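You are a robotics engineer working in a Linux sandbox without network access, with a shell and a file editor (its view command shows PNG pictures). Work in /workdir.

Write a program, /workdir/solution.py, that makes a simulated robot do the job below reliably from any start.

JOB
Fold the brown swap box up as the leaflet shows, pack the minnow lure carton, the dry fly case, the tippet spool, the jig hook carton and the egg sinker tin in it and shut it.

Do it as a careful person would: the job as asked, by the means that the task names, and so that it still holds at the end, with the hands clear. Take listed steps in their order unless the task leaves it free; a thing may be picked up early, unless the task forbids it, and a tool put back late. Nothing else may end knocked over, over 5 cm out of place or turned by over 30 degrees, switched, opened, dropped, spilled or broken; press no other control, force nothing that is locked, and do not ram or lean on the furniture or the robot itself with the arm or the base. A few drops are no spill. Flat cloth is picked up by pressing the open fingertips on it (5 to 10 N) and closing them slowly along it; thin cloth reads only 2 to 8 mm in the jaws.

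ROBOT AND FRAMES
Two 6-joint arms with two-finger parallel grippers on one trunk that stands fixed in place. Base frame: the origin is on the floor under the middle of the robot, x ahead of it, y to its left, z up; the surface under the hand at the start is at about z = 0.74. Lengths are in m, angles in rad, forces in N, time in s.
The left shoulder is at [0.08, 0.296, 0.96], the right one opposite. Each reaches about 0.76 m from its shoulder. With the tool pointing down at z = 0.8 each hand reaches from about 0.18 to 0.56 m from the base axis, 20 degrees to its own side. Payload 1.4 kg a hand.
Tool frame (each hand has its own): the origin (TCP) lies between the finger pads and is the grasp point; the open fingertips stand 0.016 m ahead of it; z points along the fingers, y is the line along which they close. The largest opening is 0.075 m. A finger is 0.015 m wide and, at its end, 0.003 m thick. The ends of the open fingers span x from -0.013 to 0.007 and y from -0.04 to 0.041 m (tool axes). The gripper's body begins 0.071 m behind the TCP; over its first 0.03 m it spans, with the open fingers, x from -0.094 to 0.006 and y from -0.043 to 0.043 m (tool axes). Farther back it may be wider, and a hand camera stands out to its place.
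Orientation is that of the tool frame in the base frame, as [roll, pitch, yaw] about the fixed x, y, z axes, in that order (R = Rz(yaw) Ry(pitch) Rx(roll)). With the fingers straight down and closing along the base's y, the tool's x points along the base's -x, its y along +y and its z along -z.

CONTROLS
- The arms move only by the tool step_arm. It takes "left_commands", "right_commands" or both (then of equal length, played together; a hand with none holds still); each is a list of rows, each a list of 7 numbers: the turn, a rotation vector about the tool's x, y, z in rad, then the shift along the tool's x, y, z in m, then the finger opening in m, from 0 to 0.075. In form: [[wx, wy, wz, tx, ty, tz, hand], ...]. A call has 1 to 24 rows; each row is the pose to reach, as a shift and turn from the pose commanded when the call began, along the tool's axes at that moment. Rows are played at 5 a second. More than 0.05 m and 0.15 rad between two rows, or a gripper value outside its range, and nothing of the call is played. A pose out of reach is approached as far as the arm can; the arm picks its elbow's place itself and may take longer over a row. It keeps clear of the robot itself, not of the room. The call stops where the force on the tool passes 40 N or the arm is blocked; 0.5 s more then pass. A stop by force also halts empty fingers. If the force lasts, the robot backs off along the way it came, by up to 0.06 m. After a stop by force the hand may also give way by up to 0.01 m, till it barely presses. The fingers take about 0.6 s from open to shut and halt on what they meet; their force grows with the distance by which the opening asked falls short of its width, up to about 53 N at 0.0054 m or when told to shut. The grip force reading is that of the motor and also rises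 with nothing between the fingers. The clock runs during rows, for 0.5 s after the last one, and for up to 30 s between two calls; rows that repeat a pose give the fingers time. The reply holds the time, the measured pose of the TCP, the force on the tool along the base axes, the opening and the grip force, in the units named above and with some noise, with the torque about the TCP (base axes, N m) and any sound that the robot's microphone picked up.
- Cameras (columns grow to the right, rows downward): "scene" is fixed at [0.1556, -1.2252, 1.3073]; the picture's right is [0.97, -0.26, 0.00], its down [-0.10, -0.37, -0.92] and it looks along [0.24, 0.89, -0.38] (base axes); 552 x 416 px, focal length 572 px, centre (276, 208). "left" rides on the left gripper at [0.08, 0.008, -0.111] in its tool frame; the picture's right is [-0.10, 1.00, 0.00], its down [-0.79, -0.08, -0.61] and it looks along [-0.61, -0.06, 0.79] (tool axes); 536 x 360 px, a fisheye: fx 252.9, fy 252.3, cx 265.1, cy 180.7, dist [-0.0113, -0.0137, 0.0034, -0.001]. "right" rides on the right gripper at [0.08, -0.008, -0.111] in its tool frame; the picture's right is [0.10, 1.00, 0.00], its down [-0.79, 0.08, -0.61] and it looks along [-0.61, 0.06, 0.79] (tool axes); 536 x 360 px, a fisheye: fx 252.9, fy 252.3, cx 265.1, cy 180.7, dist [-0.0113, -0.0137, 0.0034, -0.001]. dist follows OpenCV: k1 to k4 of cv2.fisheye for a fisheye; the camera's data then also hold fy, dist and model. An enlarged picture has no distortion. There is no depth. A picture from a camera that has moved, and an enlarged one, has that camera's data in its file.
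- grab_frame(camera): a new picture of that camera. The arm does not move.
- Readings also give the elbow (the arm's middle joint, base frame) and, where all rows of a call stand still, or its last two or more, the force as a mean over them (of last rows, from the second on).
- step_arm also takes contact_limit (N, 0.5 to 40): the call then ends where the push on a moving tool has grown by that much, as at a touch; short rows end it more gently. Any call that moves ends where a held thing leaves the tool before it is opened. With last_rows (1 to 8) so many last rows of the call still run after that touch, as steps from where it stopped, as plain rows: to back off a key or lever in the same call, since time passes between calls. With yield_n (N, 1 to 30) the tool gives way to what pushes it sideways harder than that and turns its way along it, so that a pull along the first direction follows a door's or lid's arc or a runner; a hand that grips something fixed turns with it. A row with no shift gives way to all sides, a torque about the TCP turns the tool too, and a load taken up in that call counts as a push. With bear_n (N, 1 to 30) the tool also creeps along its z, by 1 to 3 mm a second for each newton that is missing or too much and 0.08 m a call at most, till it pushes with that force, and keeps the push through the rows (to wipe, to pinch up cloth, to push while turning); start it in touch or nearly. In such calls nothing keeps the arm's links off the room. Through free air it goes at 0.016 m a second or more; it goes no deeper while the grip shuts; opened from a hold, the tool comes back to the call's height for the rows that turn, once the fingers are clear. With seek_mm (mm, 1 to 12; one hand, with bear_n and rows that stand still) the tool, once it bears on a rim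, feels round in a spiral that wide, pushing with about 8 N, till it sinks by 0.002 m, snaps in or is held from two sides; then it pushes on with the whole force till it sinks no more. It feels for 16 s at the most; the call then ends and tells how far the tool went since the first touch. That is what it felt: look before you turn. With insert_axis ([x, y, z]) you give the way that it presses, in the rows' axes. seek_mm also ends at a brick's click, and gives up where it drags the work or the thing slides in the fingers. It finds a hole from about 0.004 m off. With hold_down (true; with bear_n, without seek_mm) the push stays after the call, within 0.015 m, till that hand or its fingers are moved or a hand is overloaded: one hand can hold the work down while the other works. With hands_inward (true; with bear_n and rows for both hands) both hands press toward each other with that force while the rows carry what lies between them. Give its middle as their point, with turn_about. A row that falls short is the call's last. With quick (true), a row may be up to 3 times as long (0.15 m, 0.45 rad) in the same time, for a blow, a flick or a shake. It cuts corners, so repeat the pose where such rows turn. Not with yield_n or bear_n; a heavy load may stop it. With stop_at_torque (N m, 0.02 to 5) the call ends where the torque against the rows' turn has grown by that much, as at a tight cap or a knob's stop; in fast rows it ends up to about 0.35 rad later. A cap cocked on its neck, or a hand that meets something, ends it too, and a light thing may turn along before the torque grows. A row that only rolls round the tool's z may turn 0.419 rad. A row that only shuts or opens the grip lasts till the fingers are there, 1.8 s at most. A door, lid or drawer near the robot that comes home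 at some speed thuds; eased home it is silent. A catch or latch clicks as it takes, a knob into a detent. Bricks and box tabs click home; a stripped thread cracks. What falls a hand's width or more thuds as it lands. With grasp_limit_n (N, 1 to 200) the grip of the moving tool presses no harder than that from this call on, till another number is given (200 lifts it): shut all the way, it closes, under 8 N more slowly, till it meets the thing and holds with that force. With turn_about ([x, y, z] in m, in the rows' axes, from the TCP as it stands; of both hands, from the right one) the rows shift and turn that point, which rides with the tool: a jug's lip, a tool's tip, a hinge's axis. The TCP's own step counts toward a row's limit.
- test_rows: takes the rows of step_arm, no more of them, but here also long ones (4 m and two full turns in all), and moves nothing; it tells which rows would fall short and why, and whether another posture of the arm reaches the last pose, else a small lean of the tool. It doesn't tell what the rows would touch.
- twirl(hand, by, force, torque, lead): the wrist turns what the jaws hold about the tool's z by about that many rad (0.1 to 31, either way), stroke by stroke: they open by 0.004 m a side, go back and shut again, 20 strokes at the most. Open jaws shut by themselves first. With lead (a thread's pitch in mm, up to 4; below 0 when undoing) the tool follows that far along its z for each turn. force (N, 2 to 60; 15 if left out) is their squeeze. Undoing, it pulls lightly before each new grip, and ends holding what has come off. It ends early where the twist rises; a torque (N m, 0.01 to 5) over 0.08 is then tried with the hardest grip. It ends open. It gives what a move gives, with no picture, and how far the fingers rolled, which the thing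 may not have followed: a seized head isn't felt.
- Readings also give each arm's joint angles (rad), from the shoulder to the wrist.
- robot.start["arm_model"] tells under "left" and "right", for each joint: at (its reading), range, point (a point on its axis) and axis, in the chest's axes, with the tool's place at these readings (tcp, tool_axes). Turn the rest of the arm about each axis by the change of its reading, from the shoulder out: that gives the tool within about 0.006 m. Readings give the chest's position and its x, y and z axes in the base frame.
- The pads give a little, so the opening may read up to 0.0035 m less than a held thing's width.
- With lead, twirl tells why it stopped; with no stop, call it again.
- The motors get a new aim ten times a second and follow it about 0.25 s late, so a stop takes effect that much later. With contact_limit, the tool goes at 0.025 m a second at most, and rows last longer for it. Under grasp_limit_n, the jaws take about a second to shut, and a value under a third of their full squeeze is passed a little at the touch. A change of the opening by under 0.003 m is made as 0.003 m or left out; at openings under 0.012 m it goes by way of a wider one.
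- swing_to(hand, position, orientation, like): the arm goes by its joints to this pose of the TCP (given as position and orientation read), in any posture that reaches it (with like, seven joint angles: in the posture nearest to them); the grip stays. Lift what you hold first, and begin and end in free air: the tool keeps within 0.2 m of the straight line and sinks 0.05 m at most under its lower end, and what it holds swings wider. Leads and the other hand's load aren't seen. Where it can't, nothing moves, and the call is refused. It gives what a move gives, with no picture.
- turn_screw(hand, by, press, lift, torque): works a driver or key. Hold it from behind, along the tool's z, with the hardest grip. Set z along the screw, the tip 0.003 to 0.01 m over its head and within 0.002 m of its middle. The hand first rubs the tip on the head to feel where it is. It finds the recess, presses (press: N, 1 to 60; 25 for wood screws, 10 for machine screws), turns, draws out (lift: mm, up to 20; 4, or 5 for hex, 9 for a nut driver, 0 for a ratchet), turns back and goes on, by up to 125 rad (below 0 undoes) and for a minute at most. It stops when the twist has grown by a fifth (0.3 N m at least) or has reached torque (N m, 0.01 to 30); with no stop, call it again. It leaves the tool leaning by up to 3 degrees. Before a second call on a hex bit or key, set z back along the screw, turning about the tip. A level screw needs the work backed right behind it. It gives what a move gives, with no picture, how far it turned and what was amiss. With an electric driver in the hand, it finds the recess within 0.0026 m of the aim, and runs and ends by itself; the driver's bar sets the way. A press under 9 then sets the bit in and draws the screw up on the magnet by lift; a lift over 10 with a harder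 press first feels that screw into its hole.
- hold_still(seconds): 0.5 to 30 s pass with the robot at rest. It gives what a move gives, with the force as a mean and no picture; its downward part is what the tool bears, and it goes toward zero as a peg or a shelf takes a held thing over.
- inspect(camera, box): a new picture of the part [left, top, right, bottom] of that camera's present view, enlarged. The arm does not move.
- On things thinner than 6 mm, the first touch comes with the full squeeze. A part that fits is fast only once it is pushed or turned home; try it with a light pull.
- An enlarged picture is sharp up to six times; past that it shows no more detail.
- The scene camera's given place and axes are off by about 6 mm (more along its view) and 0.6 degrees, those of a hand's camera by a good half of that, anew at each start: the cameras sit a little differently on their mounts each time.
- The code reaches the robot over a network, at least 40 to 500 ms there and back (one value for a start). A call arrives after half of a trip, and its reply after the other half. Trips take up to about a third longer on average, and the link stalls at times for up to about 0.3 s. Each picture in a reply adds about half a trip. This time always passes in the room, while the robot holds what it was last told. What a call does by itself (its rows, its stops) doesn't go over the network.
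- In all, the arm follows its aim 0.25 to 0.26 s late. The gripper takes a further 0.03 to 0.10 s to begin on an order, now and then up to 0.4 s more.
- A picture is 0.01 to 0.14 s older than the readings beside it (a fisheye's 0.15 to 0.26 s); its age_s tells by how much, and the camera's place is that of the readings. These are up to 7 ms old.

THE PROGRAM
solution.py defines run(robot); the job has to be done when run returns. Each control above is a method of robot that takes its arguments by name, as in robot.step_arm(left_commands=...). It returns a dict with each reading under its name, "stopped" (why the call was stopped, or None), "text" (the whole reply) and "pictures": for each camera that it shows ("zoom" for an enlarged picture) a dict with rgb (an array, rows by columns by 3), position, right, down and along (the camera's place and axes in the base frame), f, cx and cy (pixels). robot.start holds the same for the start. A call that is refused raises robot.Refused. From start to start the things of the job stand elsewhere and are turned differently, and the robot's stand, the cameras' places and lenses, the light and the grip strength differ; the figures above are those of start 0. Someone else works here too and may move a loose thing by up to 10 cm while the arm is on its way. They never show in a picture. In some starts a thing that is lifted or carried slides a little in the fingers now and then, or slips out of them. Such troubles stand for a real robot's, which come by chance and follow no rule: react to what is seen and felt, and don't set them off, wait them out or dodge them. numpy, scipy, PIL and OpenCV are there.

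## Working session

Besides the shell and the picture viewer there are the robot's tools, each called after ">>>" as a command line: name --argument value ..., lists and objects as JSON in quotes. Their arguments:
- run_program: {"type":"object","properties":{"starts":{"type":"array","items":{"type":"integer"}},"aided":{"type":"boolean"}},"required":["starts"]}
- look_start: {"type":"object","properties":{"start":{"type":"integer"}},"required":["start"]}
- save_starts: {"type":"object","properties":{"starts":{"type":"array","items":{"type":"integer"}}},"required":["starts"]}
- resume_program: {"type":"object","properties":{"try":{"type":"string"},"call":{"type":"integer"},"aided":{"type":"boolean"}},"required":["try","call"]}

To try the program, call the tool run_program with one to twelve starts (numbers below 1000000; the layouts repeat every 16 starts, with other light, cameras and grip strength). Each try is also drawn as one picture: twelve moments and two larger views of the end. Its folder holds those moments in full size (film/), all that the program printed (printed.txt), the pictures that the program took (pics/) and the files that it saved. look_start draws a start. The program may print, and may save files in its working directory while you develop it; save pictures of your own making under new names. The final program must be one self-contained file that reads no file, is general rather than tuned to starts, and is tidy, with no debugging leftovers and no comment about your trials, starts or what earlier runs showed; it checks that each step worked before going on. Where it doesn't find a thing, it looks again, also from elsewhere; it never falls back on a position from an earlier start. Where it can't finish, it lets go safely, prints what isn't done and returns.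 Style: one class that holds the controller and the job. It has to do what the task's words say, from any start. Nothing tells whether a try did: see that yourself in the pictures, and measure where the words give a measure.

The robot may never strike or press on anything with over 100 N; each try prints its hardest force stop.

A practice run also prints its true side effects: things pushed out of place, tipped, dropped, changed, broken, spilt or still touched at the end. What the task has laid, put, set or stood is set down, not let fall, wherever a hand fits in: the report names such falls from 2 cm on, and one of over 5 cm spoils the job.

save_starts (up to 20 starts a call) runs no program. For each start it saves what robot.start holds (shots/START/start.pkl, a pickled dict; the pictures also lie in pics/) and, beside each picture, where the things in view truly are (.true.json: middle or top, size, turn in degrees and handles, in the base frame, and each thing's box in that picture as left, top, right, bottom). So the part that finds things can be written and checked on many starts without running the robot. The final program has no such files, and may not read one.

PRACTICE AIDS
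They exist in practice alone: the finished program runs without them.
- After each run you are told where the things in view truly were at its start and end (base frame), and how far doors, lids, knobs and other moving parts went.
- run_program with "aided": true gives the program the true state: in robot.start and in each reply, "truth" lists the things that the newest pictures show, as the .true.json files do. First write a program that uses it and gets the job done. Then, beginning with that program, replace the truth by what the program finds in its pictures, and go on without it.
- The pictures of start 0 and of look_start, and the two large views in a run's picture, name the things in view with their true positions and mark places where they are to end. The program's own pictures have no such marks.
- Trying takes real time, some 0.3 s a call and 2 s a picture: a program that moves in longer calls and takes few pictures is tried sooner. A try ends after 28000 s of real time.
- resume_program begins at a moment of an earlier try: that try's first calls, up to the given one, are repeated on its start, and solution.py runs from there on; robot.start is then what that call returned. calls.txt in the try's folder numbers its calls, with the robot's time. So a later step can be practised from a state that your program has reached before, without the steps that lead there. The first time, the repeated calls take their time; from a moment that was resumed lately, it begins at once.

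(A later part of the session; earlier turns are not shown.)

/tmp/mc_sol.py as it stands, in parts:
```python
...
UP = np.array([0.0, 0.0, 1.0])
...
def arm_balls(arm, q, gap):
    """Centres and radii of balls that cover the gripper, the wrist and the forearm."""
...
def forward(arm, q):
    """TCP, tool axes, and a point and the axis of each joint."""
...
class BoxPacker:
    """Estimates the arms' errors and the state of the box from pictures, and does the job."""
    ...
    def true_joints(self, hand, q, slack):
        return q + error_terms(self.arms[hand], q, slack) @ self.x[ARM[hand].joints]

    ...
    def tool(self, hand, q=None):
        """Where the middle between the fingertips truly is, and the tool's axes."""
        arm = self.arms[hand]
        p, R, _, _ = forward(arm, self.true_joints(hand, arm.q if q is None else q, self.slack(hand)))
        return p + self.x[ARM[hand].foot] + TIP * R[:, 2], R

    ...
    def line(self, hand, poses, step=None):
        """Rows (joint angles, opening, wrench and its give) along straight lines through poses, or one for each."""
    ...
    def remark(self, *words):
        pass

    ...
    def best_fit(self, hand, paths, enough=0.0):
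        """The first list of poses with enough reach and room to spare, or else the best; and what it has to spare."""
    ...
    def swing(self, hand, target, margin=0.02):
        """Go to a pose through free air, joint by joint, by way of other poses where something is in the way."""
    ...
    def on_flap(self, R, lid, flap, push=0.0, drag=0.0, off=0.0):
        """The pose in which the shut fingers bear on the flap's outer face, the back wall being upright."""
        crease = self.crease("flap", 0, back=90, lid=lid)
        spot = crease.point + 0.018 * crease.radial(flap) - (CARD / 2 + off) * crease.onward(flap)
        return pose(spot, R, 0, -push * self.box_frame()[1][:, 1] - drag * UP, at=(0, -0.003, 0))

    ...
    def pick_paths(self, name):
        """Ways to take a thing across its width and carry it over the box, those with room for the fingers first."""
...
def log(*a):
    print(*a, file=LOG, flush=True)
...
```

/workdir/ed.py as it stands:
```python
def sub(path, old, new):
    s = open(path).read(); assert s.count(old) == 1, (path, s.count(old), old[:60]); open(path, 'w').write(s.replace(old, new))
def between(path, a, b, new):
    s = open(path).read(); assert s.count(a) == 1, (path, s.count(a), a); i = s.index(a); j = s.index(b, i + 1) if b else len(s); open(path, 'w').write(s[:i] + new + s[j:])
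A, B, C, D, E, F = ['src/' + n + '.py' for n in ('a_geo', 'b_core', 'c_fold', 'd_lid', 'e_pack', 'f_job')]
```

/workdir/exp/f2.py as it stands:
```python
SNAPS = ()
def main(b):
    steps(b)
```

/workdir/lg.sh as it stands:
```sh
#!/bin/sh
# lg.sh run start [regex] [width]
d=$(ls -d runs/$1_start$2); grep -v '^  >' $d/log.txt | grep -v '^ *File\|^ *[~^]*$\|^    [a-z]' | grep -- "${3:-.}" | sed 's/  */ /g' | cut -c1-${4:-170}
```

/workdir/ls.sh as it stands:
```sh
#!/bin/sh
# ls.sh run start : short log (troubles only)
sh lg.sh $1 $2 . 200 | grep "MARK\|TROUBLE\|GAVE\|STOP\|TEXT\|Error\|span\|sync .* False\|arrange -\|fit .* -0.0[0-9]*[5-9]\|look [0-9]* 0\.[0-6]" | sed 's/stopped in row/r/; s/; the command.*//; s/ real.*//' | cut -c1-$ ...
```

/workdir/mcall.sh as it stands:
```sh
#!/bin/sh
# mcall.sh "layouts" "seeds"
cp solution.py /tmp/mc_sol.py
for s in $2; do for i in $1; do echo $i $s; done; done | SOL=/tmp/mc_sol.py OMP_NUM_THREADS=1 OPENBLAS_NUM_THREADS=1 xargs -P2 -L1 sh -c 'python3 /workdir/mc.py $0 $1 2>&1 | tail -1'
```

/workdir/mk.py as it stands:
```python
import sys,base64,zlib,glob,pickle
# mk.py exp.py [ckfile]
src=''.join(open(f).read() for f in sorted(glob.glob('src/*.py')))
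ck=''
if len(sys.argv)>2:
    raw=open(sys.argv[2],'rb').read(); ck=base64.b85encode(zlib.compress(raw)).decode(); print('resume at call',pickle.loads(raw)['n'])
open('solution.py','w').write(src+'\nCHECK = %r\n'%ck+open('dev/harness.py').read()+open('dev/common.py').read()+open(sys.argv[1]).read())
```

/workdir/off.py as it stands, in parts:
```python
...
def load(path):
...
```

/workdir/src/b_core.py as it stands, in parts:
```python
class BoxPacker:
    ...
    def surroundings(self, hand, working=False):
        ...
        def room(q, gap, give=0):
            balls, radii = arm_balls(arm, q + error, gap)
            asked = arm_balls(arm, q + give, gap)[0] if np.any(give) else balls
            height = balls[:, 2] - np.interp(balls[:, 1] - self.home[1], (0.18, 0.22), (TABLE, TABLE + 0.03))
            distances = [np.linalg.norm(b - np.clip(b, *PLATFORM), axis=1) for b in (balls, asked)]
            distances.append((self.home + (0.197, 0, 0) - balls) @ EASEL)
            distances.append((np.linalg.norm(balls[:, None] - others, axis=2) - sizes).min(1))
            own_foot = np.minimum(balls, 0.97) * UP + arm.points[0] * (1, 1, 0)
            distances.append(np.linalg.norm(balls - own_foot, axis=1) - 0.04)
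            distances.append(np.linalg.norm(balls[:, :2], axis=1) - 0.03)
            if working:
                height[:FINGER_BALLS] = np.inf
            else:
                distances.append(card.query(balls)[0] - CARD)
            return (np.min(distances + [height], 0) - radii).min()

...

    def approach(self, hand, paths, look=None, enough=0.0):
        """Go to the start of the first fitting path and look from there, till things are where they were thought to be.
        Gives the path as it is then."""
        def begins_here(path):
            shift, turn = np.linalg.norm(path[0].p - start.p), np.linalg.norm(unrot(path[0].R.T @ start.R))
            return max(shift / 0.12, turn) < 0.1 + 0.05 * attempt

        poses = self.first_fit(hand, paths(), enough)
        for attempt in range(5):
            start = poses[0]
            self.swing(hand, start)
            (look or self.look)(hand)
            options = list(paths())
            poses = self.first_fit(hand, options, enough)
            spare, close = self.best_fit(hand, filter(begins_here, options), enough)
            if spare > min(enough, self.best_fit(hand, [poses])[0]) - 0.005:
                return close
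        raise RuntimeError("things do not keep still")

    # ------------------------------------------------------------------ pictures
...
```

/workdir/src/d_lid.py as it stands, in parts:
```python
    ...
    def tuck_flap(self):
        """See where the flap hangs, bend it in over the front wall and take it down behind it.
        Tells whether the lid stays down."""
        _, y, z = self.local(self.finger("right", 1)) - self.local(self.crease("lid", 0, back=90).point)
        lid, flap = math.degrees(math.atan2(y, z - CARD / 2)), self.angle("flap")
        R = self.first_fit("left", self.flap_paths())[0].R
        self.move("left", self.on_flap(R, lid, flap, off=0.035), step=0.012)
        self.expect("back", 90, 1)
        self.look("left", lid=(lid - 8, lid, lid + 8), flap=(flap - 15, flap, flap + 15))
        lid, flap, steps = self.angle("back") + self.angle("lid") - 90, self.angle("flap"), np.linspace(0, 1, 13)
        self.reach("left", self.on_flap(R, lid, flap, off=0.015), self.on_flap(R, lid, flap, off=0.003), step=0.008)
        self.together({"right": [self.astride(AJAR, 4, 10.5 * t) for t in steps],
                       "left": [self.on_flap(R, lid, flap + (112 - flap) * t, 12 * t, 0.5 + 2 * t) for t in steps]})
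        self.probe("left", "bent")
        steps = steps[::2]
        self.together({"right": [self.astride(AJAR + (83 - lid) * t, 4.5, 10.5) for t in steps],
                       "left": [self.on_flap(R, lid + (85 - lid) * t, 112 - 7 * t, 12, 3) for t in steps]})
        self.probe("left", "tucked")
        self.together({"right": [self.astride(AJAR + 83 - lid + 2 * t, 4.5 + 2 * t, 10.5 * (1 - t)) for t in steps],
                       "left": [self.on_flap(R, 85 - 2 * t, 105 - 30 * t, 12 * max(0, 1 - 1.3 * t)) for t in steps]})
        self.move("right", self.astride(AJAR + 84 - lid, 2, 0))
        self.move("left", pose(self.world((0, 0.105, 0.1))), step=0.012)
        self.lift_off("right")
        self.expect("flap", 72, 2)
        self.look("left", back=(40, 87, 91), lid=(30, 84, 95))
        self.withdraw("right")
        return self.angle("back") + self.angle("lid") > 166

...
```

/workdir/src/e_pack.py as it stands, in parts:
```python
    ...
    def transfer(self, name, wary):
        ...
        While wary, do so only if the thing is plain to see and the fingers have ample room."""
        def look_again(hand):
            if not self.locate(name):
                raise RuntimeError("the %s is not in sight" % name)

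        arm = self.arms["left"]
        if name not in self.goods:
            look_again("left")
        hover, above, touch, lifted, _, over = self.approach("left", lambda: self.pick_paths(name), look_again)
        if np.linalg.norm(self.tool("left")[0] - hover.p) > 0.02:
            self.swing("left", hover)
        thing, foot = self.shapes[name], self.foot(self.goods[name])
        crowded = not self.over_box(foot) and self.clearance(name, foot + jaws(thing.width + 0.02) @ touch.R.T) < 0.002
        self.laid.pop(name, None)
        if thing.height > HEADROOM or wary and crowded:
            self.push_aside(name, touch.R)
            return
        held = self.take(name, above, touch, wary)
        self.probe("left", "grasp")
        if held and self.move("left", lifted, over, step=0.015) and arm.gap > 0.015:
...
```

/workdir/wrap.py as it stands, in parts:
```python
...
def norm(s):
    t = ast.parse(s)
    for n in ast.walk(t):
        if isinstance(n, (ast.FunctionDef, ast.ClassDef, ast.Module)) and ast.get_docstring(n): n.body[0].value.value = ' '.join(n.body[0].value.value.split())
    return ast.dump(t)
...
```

```bash
cd /workdir; for s in 126 142 158 174 137; do echo "=== $s"; sh ls.sh 067 $s | cut -c1-170; done; sed -n '/===== fold_back/,$p' runs/067_start174/log.txt | cut -c1-190
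```

```text
=== 126
find 1 | 
# 282 STOP r 7 (left hand): the arm was blocked (hand on something outside)
fold_sides 316 | 
# 357 STOP r 7 (left hand): the arm was blocked (hand on something outside)
fold_ears 438 | 
 remark arrange -0.007 [ 0.372 -0.211 -10. ]
# 512 STOP r 1 (left hand): the held thing left the tool
# 516 STOP r 3 (left hand): the held thing left the tool
# 520 STOP r 7 (left hand): the force on the tool passed its limit at 40 N (the readings
# 526 TEXT ['heard: click, click']
fold_front 544 | fold_back 623 | fold_wings 692 | 
 remark arrange -0.012 [ 0.36 -0.217 -20. ]
 remark arrange -0.007 [ 0.36 -0.217 -20. ]
 remark fit left -0.007
 remark fit left -0.005
 remark fit left -0.005
 remark fit left -0.005
 remark fit left -0.005
pack 874 | shut 933 | 
=== 142
find 1 | 
# 228 STOP r 7 (left hand): the arm was blocked (hand on something outside)
fold_sides 262 | 
# 303 STOP r 7 (left hand): the arm was blocked (hand on something outside)
fold_ears 384 | 
 remark arrange -0.009 [ 0.372 -0.211 -10. ]
# 460 STOP r 1 (left hand): the held thing left the tool
# 464 STOP r 3 (left hand): the held thing left the tool
# 468 STOP r 7 (left hand): the force on the tool passed its limit at 43 N (the readings
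# 476 TEXT ['heard: click, click']
fold_front 494 | fold_back 573 | fold_wings 648 | 
 remark arrange -0.011 [ 0.36 -0.218 -20. ]
 remark arrange -0.006 [ 0.36 -0.218 -20. ]
pack 845 | shut 901 | 
=== 158
find 1 | fold_sides 311 | fold_ears 431 | 
 remark arrange -0.008 [ 0.373 -0.211 -10. ]
# 510 STOP r 2 (left hand): the held thing left the tool
# 517 TEXT ['heard: click, click']
fold_front 535 | fold_back 635 | fold_wings 701 | 
 remark arrange -0.012 [ 0.36 -0.217 -20. ]
 remark arrange -0.007 [ 0.36 -0.217 -20. ]
 remark fit left -0.005
pack 871 | shut 933 | 
=== 174
find 1 | fold_sides 260 | fold_ears 389 | 
 remark arrange -0.008 [ 0.373 -0.209 -10. ]
# 455 STOP r 2 (left hand): the held thing left the tool
# 464 TEXT ['heard: click, click']
fold_front 482 | fold_back 550 | 
# 605 TEXT ["right hand out of reach, approached as far as the arm can: row 1 (row 1: the arm would meet the robot's body; short b
# 607 TEXT ["right hand out of reach, approached as far as the arm can: row 1 (row 1: the arm would meet the robot's body; short b
# 609 TEXT ["right hand out of reach, approached as far as the arm can: row 1 (row 1: the arm would meet the robot's body; short b
# 611 TEXT ["right hand out of reach, approached as far as the arm can: row 1 (row 1: the arm would meet the robot's body; short b
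 remark TROUBLE RuntimeError('the right hand finds no free way to [ 0.201 -0.288 0.947]')
# 634 TEXT ["right hand out of reach, approached as far as the arm can: row 2 (row 2: the arm would meet the robot's body; short b
# 636 TEXT ["right hand out of reach, approached as far as the arm can: row 1 (row 1: the arm would meet the robot's body; short b
# 638 TEXT ["right hand out of reach, approached as far as the arm can: row 1 (row 1: the arm would meet the robot's body; short b
# 640 TEXT ["right hand out of reach, approached as far as the arm can: row 1 (row 1: the arm would meet the robot's body; short b
 remark TROUBLE RuntimeError('the right hand finds no free way to [ 0.206 -0.285 0.946]')
# 666 TEXT ["right hand out of reach, approached as far as the arm can: row 1 (row 1: the arm would meet the robot's body; short b
# 668 TEXT ["right hand out of reach, approached as far as the arm can: row 1 (row 1: the arm would meet the robot's body; short b
# 670 TEXT ["right hand out of reach, approached as far as the arm can: row 1 (row 1: the arm would meet the robot's body; short b
# 672 TEXT ["right hand out of reach, approached as far as the arm can: row 1 (row 1: the arm would meet the robot's body; short b
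 remark TROUBLE RuntimeError('the right hand finds no free way to [ 0.203 -0.284 0.945]')
GAVE UP

=== 137
find 1 | fold_sides 247 | fold_ears 376 | 
# 425 STOP r 1 (left hand): the held thing left the tool
# 429 STOP r 3 (left hand): the held thing left the tool
# 436 TEXT ['heard: click, click']
fold_front 454 | fold_back 512 | fold_wings 604 | 
 remark arrange -0.006 [ 0.385 -0.176 -10. ]
 remark arrange -0.002 [ 0.41 -0.201 0. ]
pack 799 | shut 870 | 
===== fold_back
  look 0486 0.85 409/494 290/329  d 1 -1 -1 at 389 -197 -2 
  remark arrange 0.012 [  0.41   -0.202 -10.   ]
  remark fit left 0.0
  look 0498 0.85 399/488 311/349  d -0 0 0 at 410 -202 -10 
  remark arrange 0.006 [ 0.41  -0.202 -9.867]
  look 0506 0.85 317/381 100/112  d 0 -2 0 at 410 -204 -10 
# 509 arc right t 878.3 tip [   4.4 -270.6   84.5] miss [ 3.3 -6.8  2.2] [-1.2 -1.9 -0.3] F [ 0.6 -5.9 -1.7] gap 0.0 grip 41.7
# 513 up right t 903.0 tip [ -2.6 -47.2 187.9] miss [-2.1  2.3 -0.8] [0.2 0.3 0.8] F [ 2.8 -1.8 -0.3] gap 0.0 grip 42.0
  look 0517 0.76 lead 35  d -1 10 0 at 409 -194 -10 back 42/? lid 5/3
  remark arrange 0.006 [  0.41   -0.215 -20.   ]
  look 0525 0.84 lead 18  d -1 -3 -0 at 409 -219 -20 back 39/? lid 7/?
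  look 0530 0.84 245/315 277/308  d -1 -0 0 at 408 -219 -20 
# 536 backed left t 940.5 tip [-4.6 74.1 36. ] miss [-7.1 -3.4 -4.9] [ 1.1  0.6 -0.1] F [-1.   3.2 13.1] gap 0.0123 grip 4.3
# 538 raised right t 945.4 tip [  0.6 -70.3  49.8] miss [ -3.5 -11.1  -4.7] [-2.2  1.  -0.8] F [-6.7 -6.6  9. ] gap 0.0702 grip 2.2
# 539 stood right t 966.0 tip [  0.4 -70.2  49.5] miss [ -3.7 -10.9  -5. ] [-2.3  1.  -0.7] F [-5.4 -7.1  7.5] gap 0.0702 grip 2.6
  look 0549 0.86 lead 109  d -4 -9 1 at 405 -228 -19 back 48/47 lid 24/26
MARK fold_back 550 979.5 real 1439 cpu 53
===== fold_wings
  look 0555 0.81 175/241 348/402  d -1 3 0 at 404 -224 -19 
  remark arrange 0.01 [  0.385  -0.233 -60.   ]
  look 0564 0.75 lead 19  d 3 -3 1 at 388 -236 -59 back 47/? lid 25/?
# 566 gripped right t 1008.2 tip [ 117.2 -148.2  144.6] miss [-1.   1.  -0.8] [0.2 0.3 0.3] F [ 3.3 -2.4 -0.2] gap 0.002 grip 55.0
# 569 twisted right t 1032.1 tip [  79.3 -140.3  147.6] miss [-1.9 -1.4 -1.1] [ 0.5 -0.2 -1.9] F [2.7 1.3 0.2] gap 0.0022 grip 55.4
  look 0573 0.84 lead inf  d -1 1 0 at 388 -235 -59 back 44/? lid 29/?
  look 0576 0.81 lead 43  d 0 -0 -0 at 388 -235 -59 wingF 88/88
  remark arrange 0.015 [  0.41   -0.235 -50.   ]
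  look 0583 0.75 lead 3  d -5 5 0 at 405 -230 -50 back 45/? lid 26/?
  look 0588 0.79 lead 18  d -1 -2 -1 at 404 -232 -50 back 47/? lid 25/26
# 591 gripped right t 1073.7 tip [-119.1 -149.   143.5] miss [-1.4 -0.1 -1.8] [-0.5  0.2  0.3] F [ 0.7 -1.9  1.2] gap 0.0 grip 30.5
  look 0595 0.79 lead 46  d 0 1 1 at 404 -231 -50 back 47/? lid 14/?
  look 0598 0.80 lead 9  d 0 -0 -0 at 404 -232 -50 back 47/? lid 14/?
  look 0601 0.79 lead 32  d 0 0 -0 at 404 -232 -50 wingN -2/1
  remark arrange 0.002 [  0.435  -0.232 -40.   ]
# 605 TEXT ["right hand out of reach, approached as far as the arm can: row 1 (row 1: the arm would meet the robot's body; short by 0.007 m and 0.07 rad)"]
  remark sync right True
# 607 TEXT ["right hand out of reach, approached as far as the arm can: row 1 (row 1: the arm would meet the robot's body; short by 0.008 m and 0.087 rad)"]
  remark sync right True
# 609 TEXT ["right hand out of reach, approached as far as the arm can: row 1 (row 1: the arm would meet the robot's body; short by 0.008 m and 0.087 rad)"]
  remark sync right True
# 611 TEXT ["right hand out of reach, approached as far as the arm can: row 1 (row 1: the arm would meet the robot's body; short by 0.008 m and 0.087 rad)"]
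  remark sync right True
  remark TROUBLE RuntimeError('the right hand finds no free way to [ 0.201 -0.288  0.947]')
  look 0622 0.88 lead 11  d 0 1 -1 at 435 -231 -41 back 38/39 lid 25/23
  look 0627 0.85 109/131 364/427  d 1 -1 -0 at 436 -231 -41 
  remark arrange 0.014 [  0.436  -0.231 -41.434]
# 634 TEXT ["right hand out of reach, approached as far as the arm can: row 2 (row 2: the arm would meet the robot's body; short by 0.007 m and 0.087 rad)"]
  remark sync right True
# 636 TEXT ["right hand out of reach, approached as far as the arm can: row 1 (row 1: the arm would meet the robot's body; short by 0.008 m and 0.087 rad)"]
  remark sync right True
# 638 TEXT ["right hand out of reach, approached as far as the arm can: row 1 (row 1: the arm would meet the robot's body; short by 0.009 m and 0.07 rad)"]
  remark sync right True
# 640 TEXT ["right hand out of reach, approached as far as the arm can: row 1 (row 1: the arm would meet the robot's body; short by 0.009 m and 0.07 rad)"]
  remark sync right True
  remark TROUBLE RuntimeError('the right hand finds no free way to [ 0.206 -0.285  0.946]')
  look 0651 0.91 lead 55  d 0 6 0 at 437 -226 -41 back 37/39 lid 24/23
  look 0657 0.90 122/128 355/402  d -1 -3 -1 at 436 -229 -42 
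  remark arrange 0.011 [  0.436  -0.229 -41.92 ]
# 666 TEXT ["right hand out of reach, approached as far as the arm can: row 1 (row 1: the arm would meet the robot's body; short by 0.003 m and 0.035 rad)"]
  remark sync right True
# 668 TEXT ["right hand out of reach, approached as far as the arm can: row 1 (row 1: the arm would meet the robot's body; short by 0.01 m and 0.122 rad)"]
  remark sync right True
# 670 TEXT ["right hand out of reach, approached as far as the arm can: row 1 (row 1: the arm would meet the robot's body; short by 0.01 m and 0.105 rad)"]
  remark sync right True
# 672 TEXT ["right hand out of reach, approached as far as the arm can: row 1 (row 1: the arm would meet the robot's body; short by 0.01 m and 0.105 rad)"]
  remark sync right True
  remark TROUBLE RuntimeError('the right hand finds no free way to [ 0.203 -0.284  0.945]')
GAVE UP
```

View /workdir/runs/067_start174/film.png

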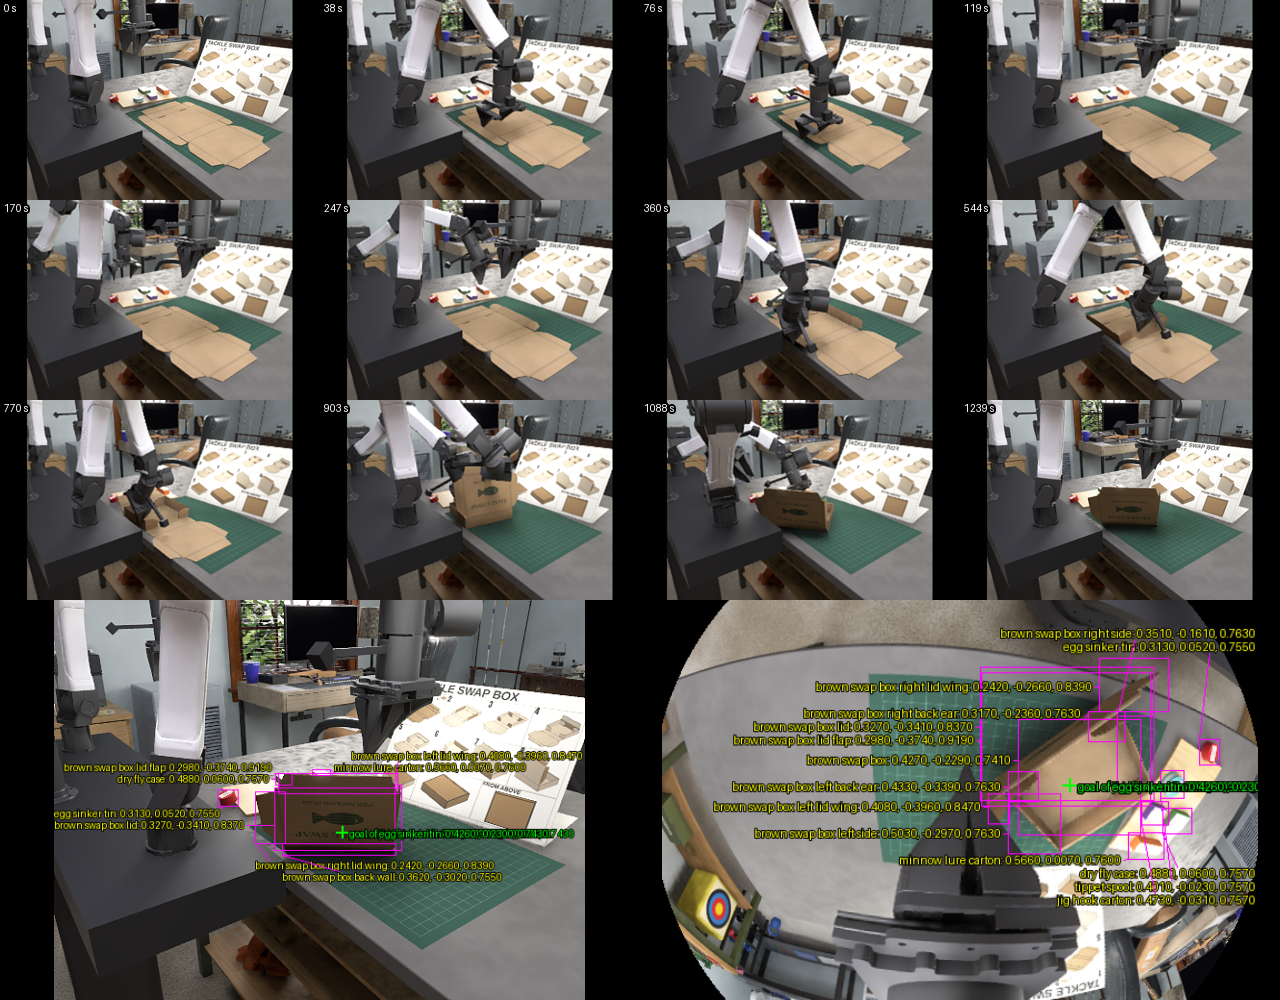

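```bash
cd /workdir; cat rc.py; ls runs/067_start174 | grep -E "_05[89]|_060"; python3 rc.py 067 174 588 592 right | cut -c1-200;  python3 rc.py 067 174 603 607 right | cut -c1-200; sed -n '/^def rest_pose/,/^def inverse/p' src/a_geo.py; sed -n '/^def error_terms/,$p' src/a_geo.py | head -120
```

```text
import sys, pickle, glob, numpy as np
import importlib.util
run, st, a, b_ = sys.argv[1], sys.argv[2], int(sys.argv[3]), int(sys.argv[4])
hand = sys.argv[5] if len(sys.argv) > 5 else 'right'
d = glob.glob('runs/%s_start%s' % (run, st))[0]
ns = {}
exec(open('src/a_geo.py').read() + ''.join(open(f).read() for f in sorted(glob.glob('src/[b-z]_*.py'))), ns)
globals().update(ns)
np.set_printoptions(suppress=True, linewidth=200)
ms = sorted(glob.glob(d + '/m_*.pkl'))
ms = [m for m in ms if int(m.split('/')[-1].split('_')[1]) > a] or ms[-1:]
m = pickle.load(open((ms or [d + '/ck_find.pkl'])[0], 'rb'))
b = BoxPacker.__new__(BoxPacker); b.x = m['x']; b.arms = m['arms']
for r in pickle.load(open(d + '/recs.pkl', 'rb')):
    if r[0] == hand and len(r) > 5 and a <= r[5] <= b_:
        arm = b.arms[hand]; arm.q_sent, arm.q, arm.gap = r[1], r[2], r[6]
        p, R = b.tool(hand); ps, Rs = b.tool(hand, r[1])
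        print(r[5], 'tip', ((p - [0, 0, TABLE]) * 1e3).round(1), 'cmd-', ((ps - p) * 1e3).round(0), 'z', R[:, 2].round(2), 'yz %.1f' % np.degrees(np.arcsin(R[2, 1])), 'dq', ((r[1] - r[2]) * 1e3).round(0), 'F', r[3], 'ff', r[7][:3].round(1), 'gap', r[6])
if len(sys.argv) > 6:
  for r in pickle.load(open(d + '/recs.pkl', 'rb')):
    if r[0] == hand and len(r) > 5 and a <= r[5] <= b_:
        for q in (r[2], r[1]):
            balls, radii = arm_balls(b.arms[hand], q, r[6])
            dp = np.linalg.norm(balls - np.clip(balls, *PLATFORM), axis=1) - radii
            b.arms[hand].q = q; sb, sr = shoulder_balls(b.arms[hand]); da = ((np.linalg.norm(balls[:, None] - sb, axis=2) - sr).min(1) - radii)[:29]
            print(r[5], 'plat', dp.argmin(), (dp.min() * 1e3).round(), balls[dp.argmin()].round(3), 'axis', da.argmin(), (da.min() * 1e3).round(), balls[da.argmin()].round(3), 'q', q.round(2), forward(b.arms[hand], q)[2][2].round(2))
m_0583_16.pkl
m_0588_16.pkl
m_0595_16.pkl
m_0598_16.pkl
m_0601_16.pkl
o_0583_right.jpg
o_0583_scene.jpg
o_0588_right.jpg
o_0588_scene.jpg
o_0595_right.jpg
o_0595_scene.jpg
o_0598_right.jpg
o_0598_scene.jpg
o_0601_right.jpg
o_0601_scene.jpg
589 tip [ 219.5 -236.9  147.2] cmd- [-1. -3. -2.] z [ 0.39 -0.01 -0.92] yz -18.7 dq [ 9.  4.  8.  5. 12. -2.] F [3.3 1.4 1.2] ff [0. 0. 0.] gap 0.0411
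590 tip [ 215.3 -235.   145.2] cmd- [-2. -3. -2.] z [ 0.4  -0.   -0.92] yz -18.4 dq [ 9. -1.  9.  6.  8.  1.] F [2.6 0.1 0.7] ff [0. 0. 0.] gap 0.0411
591 tip [ 212.9 -235.4  141.8] cmd- [ 0. -1. -1.] z [ 0.39 -0.02 -0.92] yz -17.5 dq [-0.  7.  5. -7.  6.  4.] F [ 0.7 -1.9  1.2] ff [0. 0. 0.] gap 0.0
592 tip [ 186.2 -235.4  205.2] cmd- [-0.  1.  3.] z [ 0.4  -0.02 -0.92] yz -17.7 dq [  9.  10. -13.   9.   4.  12.] F [ 0.2 -2.  -3. ] ff [0. 0. 0.] gap 0.0299
603 tip [ 299.6 -450.7  239.3] cmd- [ 1.  0. -1.] z [ 0.  0. -1.] yz 0.0 dq [ -4.  14. -12.  10.  -7.  10.] F [-3.   1.1 -1.1] ff [0. 0. 0.] gap 0.0
604 tip [ 201.9 -295.6  219.1] cmd- [ 2.  1. -1.] z [ 0.46  0.03 -0.89] yz -26.7 dq [  7.   1.   8. -13.   8.  -4.] F [ 1.3 -2.8 -0.5] ff [0. 0. 0.] gap 0.0521
605 tip [ 201.9 -295.4  219.1] cmd- [  0.   8. -13.] z [ 0.46  0.03 -0.89] yz -26.7 dq [105. -99.  86. -24.  31. -67.] F [ 2.  -1.1  1.3] ff [0. 0. 0.] gap 0.0521
606 tip [ 201.6 -295.7  218.9] cmd- [  1.   8. -12.] z [ 0.46  0.03 -0.89] yz -26.6 dq [105. -99.  86. -26.  31. -67.] F [-0.6 -0.8  0.6] ff [0. 0. 0.] gap 0.0521
607 tip [ 201.6 -295.7  218.9] cmd- [  1.   8. -12.] z [ 0.46  0.03 -0.89] yz -26.6 dq [105. -99.  86. -26.  31. -67.] F [ 0.6 -0.5  0.1] ff [0. 0. 0.] gap 0.0521
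def rest_pose(arm):
    """Note where an arm's parts lie with all joints at zero."""
    tcp, arm.rest_tool, arm.rest_points, arm.rest_axes = forward(arm, np.zeros(6))
    arm.wrist = (vec(arm.rest_points[5, 0], arm.rest_points[4, 1], arm.rest_points[5, 2]) - tcp) @ arm.rest_tool


def inverse(arm, p, R):
def error_terms(arm, q, slack):
    """How the true joint angles depend on the unknown offsets, sag and backlash of an arm."""
    p, R, points, axes = forward(arm, q)
    masses = vec(1.1, 0.7, 0.45, 0.4, 0.65)
    centres = np.array([(points[1] + points[2]) / 2, (points[2] + points[3]) / 2, points[4], points[5],
                        p + R @ vec(-0.04, 0, -0.1)])
    load = vec(0, *(9.81 * np.cross(UP, axes[j]) @ (masses[j - 1:] @ (centres[j - 1:] - points[j]))
                    for j in range(1, 5)), 0)
    return np.c_[np.eye(6), np.diag(load)[:, 1:5], np.diag(np.tanh(load / 0.1))[:, 3:5], np.diag(slack)]


# Layout of the estimated state: the box's shift and turn, its creases, the scene camera, and for each arm
# its joint errors, the shift of its foot and the turn and shift of its camera.
BOX, FOLDS, SCENE = slice(0, 6), slice(6, 21), slice(21, 27)
ARM = {hand: SimpleNamespace(joints=slice(i, i + 18), foot=slice(i + 18, i + 21), mount=slice(i + 21, i + 27))
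       for hand, i in zip(HANDS, (27, 54))}
STATES = 81
```

```bash
cd /workdir; for f in runs/06[2-47]*/log.txt; do sed -n '/===== fold_wings/,/===== pack/p' $f | grep -B2 -A1 -E "gripped.*gap 0.0(00[0-9])? " | sed "s|^|$(basename $(dirname $f)) |" | cut -c1-190; done
```

```text
062_start52   look 0456 0.73 lead 2  d 9 6 -1 at 419 -87 -1 back 38/? lid 30/?
062_start52   look 0460 0.74 lead 19  d -5 -10 1 at 414 -97 -1 back 41/? lid 30/24
062_start52 # 462 gripped right t 920.1 tip [ -19.8 -166.7  188.5] miss [0.1 1.8 1.2] [ 0.1 -0.1  0.3] F [ 2.1 -0.4  0.8] gap 0.0 grip 41.9
062_start52   look 0466 0.83 lead 109  d 1 -0 -1 at 414 -97 -1 back 42/? lid 19/?
062_start61   look 0465 0.88 lead 4  d -4 -3 -0 at 406 -108 -50 back 50/? lid 19/?
062_start61   look 0469 0.88 lead inf  d 1 1 1 at 407 -106 -50 back 47/? lid 23/24
062_start61 # 472 gripped right t 947.9 tip [ 116.8 -151.4  144.1] miss [-0.5  1.5  0.1] [0.  0.1 0.6] F [ 0.4 -0.1 -1.2] gap 0.0 grip 46.0
062_start61   look 0476 0.92 lead 32  d -1 -0 -0 at 406 -107 -50 back 40/? lid 19/?
063_start57   look 0531 0.78 lead 3  d 1 -1 -0 at 398 -183 -50 back 52/? lid 17/?
063_start57   look 0535 0.80 lead 27  d -2 1 1 at 395 -182 -50 back 45/? lid 27/25
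063_start57 # 537 gripped right t 1034.1 tip [ 119.2 -147.8  143.2] miss [ 1.  -0.3 -1.3] [-0.  -0.1  0.2] F [ 4.9 -1.7 -1.4] gap 0.0 grip 46.3
063_start57   look 0542 0.83 lead 108  d 0 -1 -0 at 396 -182 -50 back 40/? lid 23/?
064_start74   look 0590 0.86 lead 4  d 3 6 -0 at 413 -124 -0 back 43/? lid 24/?
064_start74   look 0594 0.81 lead 24  d 1 -1 -0 at 414 -125 -0 back 43/? lid 24/?
064_start74 # 597 gripped right t 1125.4 tip [ -23.4 -177.8  181. ] miss [-3.4  0.8 -3.3] [0.2 0.9 0.1] F [-2.7  1.8 -2.2] gap 0.0 grip 37.2
064_start74   look 0601 0.85 lead 29  d -0 -0 -0 at 414 -125 -1 back 35/? lid 26/?
067_start137   look 0547 0.86 lead 2  d 1 4 0 at 397 -178 -50 back 44/? lid 29/?
067_start137   look 0551 0.85 lead 205  d -2 -2 -0 at 395 -180 -50 back 47/? lid 26/26
067_start137 # 553 gripped right t 1174.3 tip [-116.5 -149.3  144. ] miss [-1.1 -3.1 -1.8] [-0.8  0.3  0.2] F [-1.  -0.8 -1.6] gap 0.0 grip 42.5
067_start137   look 0558 0.81 lead 73  d 0 -0 0 at 395 -180 -50 back 40/? lid 22/?
067_start174   look 0583 0.75 lead 3  d -5 5 0 at 405 -230 -50 back 45/? lid 26/?
067_start174   look 0588 0.79 lead 18  d -1 -2 -1 at 404 -232 -50 back 47/? lid 25/26
067_start174 # 591 gripped right t 1073.7 tip [-119.1 -149.   143.5] miss [-1.4 -0.1 -1.8] [-0.5  0.2  0.3] F [ 0.7 -1.9  1.2] gap 0.0 grip 30.5
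067_start174   look 0595 0.79 lead 46  d 0 1 1 at 404 -231 -50 back 47/? lid 14/?
```

```bash
cd /workdir; sed -n '/^def shoulder_balls/,/^def forward/p;/^def arm_balls/,/^def [b-r]/p' src/a_geo.py | head -70; grep -n "BALLS\|PLATFORM" src/a_geo.py; python3 rc.py 067 174 604 605 right v | cut -c1-200; grep -c "robot's body" runs/0[56]*/log.txt | grep -v ":0"; grep -h "would meet" runs/0[456]*/log.txt | sed 's/.*row [0-9]*: //; s/;.*//' | sort | uniq -c
```

```text
def arm_balls(arm, q, gap):
    """Centres and radii of balls that cover the gripper, the wrist and the forearm."""
    p, R, points, joints = forward(arm, q)
    half = gap / 2
    hand = [(x, s * (half + y), z, r) for s in (1, -1) for x, y, z, r in (
        (0, .002, .012, .006), (-.008, .003, -.004, .013), (-.002, .007, -.03, .011), (-.028, .007, -.03, .016),
        (-.008, .011, -.052, .016), (-.04, .011, -.052, .016), (-.07, .011, -.058, .016))]
    hand += [(x, y, -.083, .023) for x in (-.075, -.044, -.01) for y in (-.028, 0, .028)]
    hand += [(-.044, 0, z, .036) for z in (-.125, -.16, -.195)]
    hand += [(.01, 0, -.125, .02), (.05, 0, -.13, .02), (.09, 0, -.125, .03)]
    hand = np.array(hand)
    links = [*forearm(points, joints), (points[3] + points[4]) / 2, *points[4:]]
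    links.append(points[4] + 0.032 * np.sign((points[4] - points[3]) @ joints[4]) * joints[4])
    return np.r_[p + hand[:, :3] @ R.T, links], np.r_[hand[:, 3], [0.042] * len(links)]


def shoulder_balls(arm):
def shoulder_balls(arm):
    """Centres and radii of balls that cover an arm's foot, upper arm and elbow."""
    """Centres and radii of balls that cover an arm's foot, upper arm and elbow."""
    _, _, points, joints = forward(arm, arm.q)
    _, _, points, joints = forward(arm, arm.q)
    foot = np.linspace(points[0] * (1, 1, 0) + PLATFORM[1, 2] * UP, points[1], 3)
    foot = np.linspace(points[0] * (1, 1, 0) + PLATFORM[1, 2] * UP, points[1], 3)
    return np.r_[foot, np.linspace(*points[1:3], 6), forearm(points, joints)[1:3]], np.full(11, 0.058)
    return np.r_[foot, np.linspace(*points[1:3], 6), forearm(points, joints)[1:3]], np.full(11, 0.058)




def camera_mount(hand):
def camera_mount(hand):
    s = 1 if hand == "left" else -1
    z, x = vec(-0.6088, -0.0598 * s, 0.791), vec(-0.0976 * s, 0.9952, 0)
    return vec(0.081, 0.0083 * s, -0.1107), squared(np.c_[x, np.cross(z, x), z])


def forward(arm, q):
39:PLATFORM = np.array([[-0.3, -0.425, 0.79], [0.165, 0.425, 0.862]])
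42:FINGER_BALLS = 14
342:    foot = np.linspace(points[0] * (1, 1, 0) + PLATFORM[1, 2] * UP, points[1], 3)
604 tip [ 201.9 -295.6  219.1] cmd- [ 2.  1. -1.] z [ 0.46  0.03 -0.89] yz -26.7 dq [  7.   1.   8. -13.   8.  -4.] F [ 1.3 -2.8 -0.5] ff [0. 0. 0.] gap 0.0521
605 tip [ 201.9 -295.4  219.1] cmd- [  0.   8. -13.] z [ 0.46  0.03 -0.89] yz -26.7 dq [105. -99.  86. -24.  31. -67.] F [ 2.  -1.1  1.3] ff [0. 0. 0.] gap 0.0521
604 plat 0 80.0 [ 0.169 -0.311  0.948] axis 5 -14.0 [ 0.122 -0.277  0.997] q [ 0.71 -1.01  2.48  1.33  1.84 -1.26] [-0.09 -0.43  1.1 ]
604 plat 0 79.0 [ 0.171 -0.31   0.947] axis 5 -13.0 [ 0.124 -0.277  0.996] q [ 0.72 -1.01  2.49  1.32  1.85 -1.26] [-0.09 -0.43  1.1 ]
605 plat 0 80.0 [ 0.169 -0.311  0.948] axis 5 -14.0 [ 0.122 -0.277  0.997] q [ 0.72 -1.01  2.48  1.33  1.84 -1.26] [-0.09 -0.43  1.1 ]
605 plat 0 66.0 [ 0.172 -0.308  0.934] axis 6 -28.0 [ 0.102 -0.255  0.98 ] q [ 0.82 -1.11  2.57  1.31  1.87 -1.33] [-0.09 -0.46  1.08]
runs/050_start14/log.txt:2
runs/050_start7/log.txt:9
runs/051_start7/log.txt:1
runs/055_start23/log.txt:6
runs/057_start9/log.txt:1
runs/067_start174/log.txt:12
     11 the arm would meet the other arm
     37 the arm would meet the robot's body
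```

View /workdir/runs/067_start174/film/10_1088s.png

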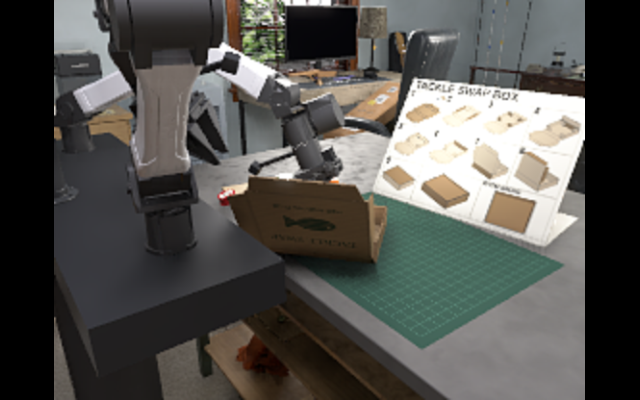

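```bash
cd /workdir && cat > /tmp/t.py <<'EOF'
import pickle, glob, numpy as np
ns={}; exec(''.join(open(f).read() for f in sorted(glob.glob('src/*.py'))),ns); globals().update(ns)
out=[]
for d in sorted(glob.glob('runs/06[2-47]_*'))+['runs/055_start23','runs/057_start9']:
    try: m=pickle.load(open(d+'/ck_fold_ears.pkl','rb')); recs=pickle.load(open(d+'/recs.pkl','rb'))
    except Exception as e: continue
    b=BoxPacker.__new__(BoxPacker); b.x=m['x']; b.arms=m['arms']; best=(1,)
    for r in recs:
        arm=b.arms[r[0]]; v=[]
        if np.linalg.norm(forward(arm,r[1])[0][:2]-arm.points[0][:2])>.25: continue
        for q in (r[1],b.true_joints(r[0],r[1],np.zeros(6))):
            balls,radii=arm_balls(arm,q,r[6]); foot=np.minimum(balls,.97)*UP+arm.points[0]*(1,1,0)
            v.append((np.linalg.norm(balls-foot,axis=1)-.04-radii).min())
        if v[0]<.016: out.append((round(v[0]*1e3),round(v[1]*1e3),d[5:],r[0][0],r[5],'REF' if np.abs(r[1]-r[2]).max()>.05 and not r[7].any() else ''))
for o in sorted(out)[::2][:40]: print(*o)
print(len(out))
EOF
python3 /tmp/t.py
```

```text
5 12 067_start174 r 605 REF
5 12 067_start174 r 607 REF
5 12 067_start174 r 609 REF
5 12 067_start174 r 611 REF
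10 19 067_start174 r 666 REF
10 19 067_start174 r 668 REF
10 19 067_start174 r 670 REF
10 19 067_start174 r 672 REF
13 22 067_start174 r 634 REF
13 22 067_start174 r 636 REF
13 22 067_start174 r 638 REF
13 22 067_start174 r 640 REF
15 24 067_start174 r 613 
15 24 067_start174 r 615 
28
```

```bash
cd /workdir && cat > /tmp/t.py <<'EOF'
import pickle, glob, re, numpy as np
ns={}; exec(''.join(open(f).read() for f in sorted(glob.glob('src/*.py'))),ns); globals().update(ns)
out=[]
for d in sorted(glob.glob('runs/06[2-47]_*')+glob.glob('runs/05[5-8]_*')):
    try: m=pickle.load(open(d+'/ck_fold_ears.pkl','rb')); recs=pickle.load(open(d+'/recs.pkl','rb'))
    except Exception as e: continue
    ref=set(map(int,re.findall(r"# (\d+) TEXT.*robot's body",open(d+'/log.txt').read())))
    b=BoxPacker.__new__(BoxPacker); b.x=m['x']; b.arms=m['arms']; L=[]
    if len(b.x)!=81: continue
    for r in recs:
        arm=b.arms[r[0]]; v=[]
        if np.linalg.norm(forward(arm,r[1])[0][:2]-arm.points[0][:2])>.28: continue
        balls,radii=arm_balls(arm,b.true_joints(r[0],r[1],np.zeros(6)),r[6])
        for top in (.97,1.0):
            foot=np.minimum(balls,top)*UP+arm.points[0]*(1,1,0); dd=np.linalg.norm(balls-foot,axis=1)-.04-radii
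            v+=[round(dd.min()*1e3)]
        L.append((*v,int(dd.argmin()),str((balls[dd.argmin()]-arm.points[0]*(1,1,0)).round(3)),d[5:],r[0][0],r[5],'REF' if r[5] in ref else ''))
    out+=sorted(l for l in L if not l[-1])[:1]+sorted({l[:2]:l for l in L if l[-1]}.values())
for o in sorted(out)[:26]: print(*o)
print(b.arms['right'].points[:2])
EOF
python3 /tmp/t.py
```

```text
12 1 19 [0.055 0.032 1.01 ] 067_start174 r 606 
12 1 19 [0.055 0.032 1.01 ] 067_start174 r 611 REF
19 7 19 [0.061 0.032 1.014] 067_start174 r 672 REF
22 10 19 [0.064 0.031 1.016] 067_start174 r 640 REF
24 18 28 [0.087 0.01  1.003] 057_start24 r 506 
26 12 19 [0.044 0.055 1.026] 067_start142 r 605 
28 27 28 [0.064 0.072 0.989] 063_start63 r 886 
32 23 28 [ 0.092 -0.005  1.014] 064_start94 r 568 
33 20 22 [0.046 0.064 1.027] 055_start14 r 579 
36 26 28 [ 0.095 -0.     1.018] 067_start158 r 673 
37 29 28 [0.046 0.087 1.011] 056_start10 r 634 
40 27 22 [0.058 0.062 1.029] 063_start78 r 716 
41 27 22 [0.058 0.063 1.029] 058_start46 r 591 
41 41 28 [0.11  0.011 0.973] 058_start42 r 568 
42 42 28 [0.1   0.05  0.933] 064_start82 r 12 
42 42 28 [0.101 0.05  0.934] 062_start50 r 12 
42 42 28 [0.101 0.05  0.935] 057_start18 r 12 
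42 42 28 [0.101 0.05  0.936] 055_start2 r 12 
43 39 28 [ 0.105 -0.029  1.   ] 064_start74 r 598 
43 43 22 [0.09  0.056 0.961] 067_start126 r 663 
43 43 28 [0.1   0.051 0.934] 063_start66 r 12 
46 46 28 [ 0.111 -0.034  0.974] 063_start73 r 774 
48 46 28 [0.115 0.014 0.99 ] 056_start4 r 472 
48 48 28 [ 0.112 -0.036  0.973] 062_start49 r 579 
48 48 28 [ 0.113 -0.034  0.973] 056_start1 r 512 
48 48 28 [ 0.117 -0.019  0.974] 057_start39 r 587 
[[ 0.06   -0.3     0.919 ]
 [ 0.0783 -0.2919  0.9599]]
```

```bash
cd /workdir && cat > /tmp/e.py <<'EOF'
from ed import *
sub(B,'''            own_foot = np.minimum(balls, 0.97) * UP + arm.points[0] * (1, 1, 0)
            distances.append(np.linalg.norm(balls - own_foot, axis=1) - 0.04)
''','''            own_shoulder = np.minimum(balls, 1.0) * UP + arm.points[0] * (1, 1, 0)
            distances.append(np.linalg.norm(balls - own_shoulder, axis=1) - 0.045)
''')
sub(B,'''            if spare > min(enough, self.best_fit(hand, [poses])[0]) - 0.005:
                return close
''','''            if spare > min(enough, self.best_fit(hand, [poses])[0]) - 0.005:
                self.come_back(hand, close[0])
                return close
''')
sub(B,'''    def approach(self, hand''','''    def come_back(self, hand, target):
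        """Swing to a pose, if looking has left the hand some way from it."""
        arm = self.arms[hand]
        here, there = (forward(arm, q)[0] for q in (arm.q_aim, self.line(hand, [target])[0].q))
        if np.linalg.norm(there - here) > 0.025:
            self.remark("come back", hand)
            self.swing(hand, target)

    def approach(self, hand''')
sub(E,'''        hover, above, touch, lifted, _, over = self.approach("left", lambda: self.pick_paths(name), look_again)
        if np.linalg.norm(self.tool("left")[0] - hover.p) > 0.02:
            self.swing("left", hover)
''','''        _, above, touch, lifted, _, over = self.approach("left", lambda: self.pick_paths(name), look_again)
''')
sub(D,'''flap=(flap - 15, flap, flap + 15))
''','''flap=(flap - 15, flap, flap + 15))
        self.come_back("left", self.on_flap(R, lid, flap, off=0.035))
''')
EOF
PYTHONPATH=. python3 /tmp/e.py && python3 mk.py exp/f2.py && (sh mcall.sh "14 1 4 5 6 9 13 0 2 3 7 8 10 11 12 15" "4 5 6" > /tmp/mc_c.txt 2>&1; sh mcall.sh "14 7 9 10" "7 8 9 10 11 12 13" >> /tmp/mc_c.txt 2>&1) & sleep 575; wc -l /tmp/mc_c.txt; grep -v "OK  [0-9]*  | $" /tmp/mc_c.txt | cut -c1-400
```

```text
60 /tmp/mc_c.txt
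1 5 OK  484 l:grip_front=-5 | 
8 6 OK  477 l:transfer=-6 | 
10 6 OK  529  | 'the left hand has no room to work')@pack>transfer>approach>first_fit>best_fit>pick_paths>first_fit [ 388. -197.  -21.] || 'the left hand has no room to work')@pack>transfer>approach>first_fit>best_fit>pick_paths>first_fit [ 393. -191.  -21.]
14 7 OK  548  | 'the left hand has no room to work')@fold_front>roll_front>approach>first_fit [ 359. -195.    1.]
7 8 OK  611 l:pick_paths=-8 l:transfer=-8 | 'the left hand has no room to work')@pack>transfer>first_fit [ 388. -215.   -9.]
10 9 OK  525 r:overfold=-7 | 
```

```bash
sleep 380; wc -l /tmp/mc_c.txt; grep -v "OK  [0-9]*  | $" /tmp/mc_c.txt | cut -c1-400; cd /workdir; grep -B6 -A6 "was blocked" runs/067_start126/log.txt | cut -c1-200
```

```text
76 /tmp/mc_c.txt
1 5 OK  484 l:grip_front=-5 | 
8 6 OK  477 l:transfer=-6 | 
10 6 OK  529  | 'the left hand has no room to work')@pack>transfer>approach>first_fit>best_fit>pick_paths>first_fit [ 388. -197.  -21.] || 'the left hand has no room to work')@pack>transfer>approach>first_fit>best_fit>pick_paths>first_fit [ 393. -191.  -21.]
14 7 OK  548  | 'the left hand has no room to work')@fold_front>roll_front>approach>first_fit [ 359. -195.    1.]
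7 8 OK  611 l:pick_paths=-8 l:transfer=-8 | 'the left hand has no room to work')@pack>transfer>first_fit [ 388. -215.   -9.]
10 9 OK  525 r:overfold=-7 | 
10 13 OK  521 l:pick_paths=-6 l:transfer=-9 | 
  look 0261 0.98 269/279 169/170  d -0 0 -0 at 367 -297 -1 
  > 265 [  4. -56.   1.] miss [-14.   0.  -1.] ff [  5.   -0.2 -12. ] gap 0.0701 0.0
  > 266 [ 29. -56.   2.] miss [-7. -0. -0.] ff [  5.9  -0.2 -12. ] gap 0.0701 0.1
  > 267 [ 37. -57.   2.] miss [ 0. -1. -0.] ff [  6.4  -0.2 -12. ] gap 0.0701 0.2
  look 0273 1.00 302/303 155/155  d -1 0 -1 at 401 -299 -1 
  look 0279 0.98 352/354 237/246  d -1 0 0 at 400 -299 -1 
# 282 STOP stopped in row 7 (left hand): the arm was blocked (hand on something outside); the command
  remark sync left True
  remark sync right True
  look 0289 0.95 291/294 169/188  d 1 -2 -0 at 401 -300 -1 
  > 294 [-145.  -58.    5.] miss [ 3. -3.  0.] ff [ 2.5 -0.   1.4] gap 0.0 42.4
  > 295 [-142.  -58.   11.] miss [ 3. -3.  2.] ff [3.9 0.2 2.2] gap 0.0 42.3
  > 296 [-138.  -59.   15.] miss [ 4. -3.  1.] ff [5.4 0.6 1.7] gap 0.0 42.4
--
  look 0336 0.94 355/379 214/225  d -0 2 0 at 402 -298 -0 
  > 340 [-15. -55.   2.] miss [ 1. -0. -0.] ff [ -5.  -0. -12.] gap 0.0698 0.0
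  > 341 [-31. -55.   2.] miss [2. 0. 0.] ff [ -5.1  -0.  -12. ] gap 0.0698 0.0
  > 342 [-34. -56.   2.] miss [-1. -0.  0.] ff [ -5.2  -0.  -12. ] gap 0.0698 0.1
  look 0348 0.94 339/366 224/235  d 9 1 -0 at 377 -298 -0 
  look 0354 0.91 405/423 290/341  d -0 -1 -0 at 377 -299 -0 
# 357 STOP stopped in row 7 (left hand): the arm was blocked (hand on something outside); the command
  remark sync left True
  remark sync right True
  look 0364 0.92 386/409 198/228  d 3 -2 -0 at 381 -300 -0 
# 368 ear right t 599.5 tip [ 86.  -57.9  22.4] miss [ 4.2 -0.5  1.5] [ 0.2 -0.8 -0.1] F [-4.7  0.8  1.7] gap 0.0 grip 42.5
  look 0372 0.94 lead 24  d -1 0 -0 at 380 -300 -1 bearF 92/89
  look 0381 0.91 290/308 283/321  d -0 0 0 at 379 -300 -1 
```

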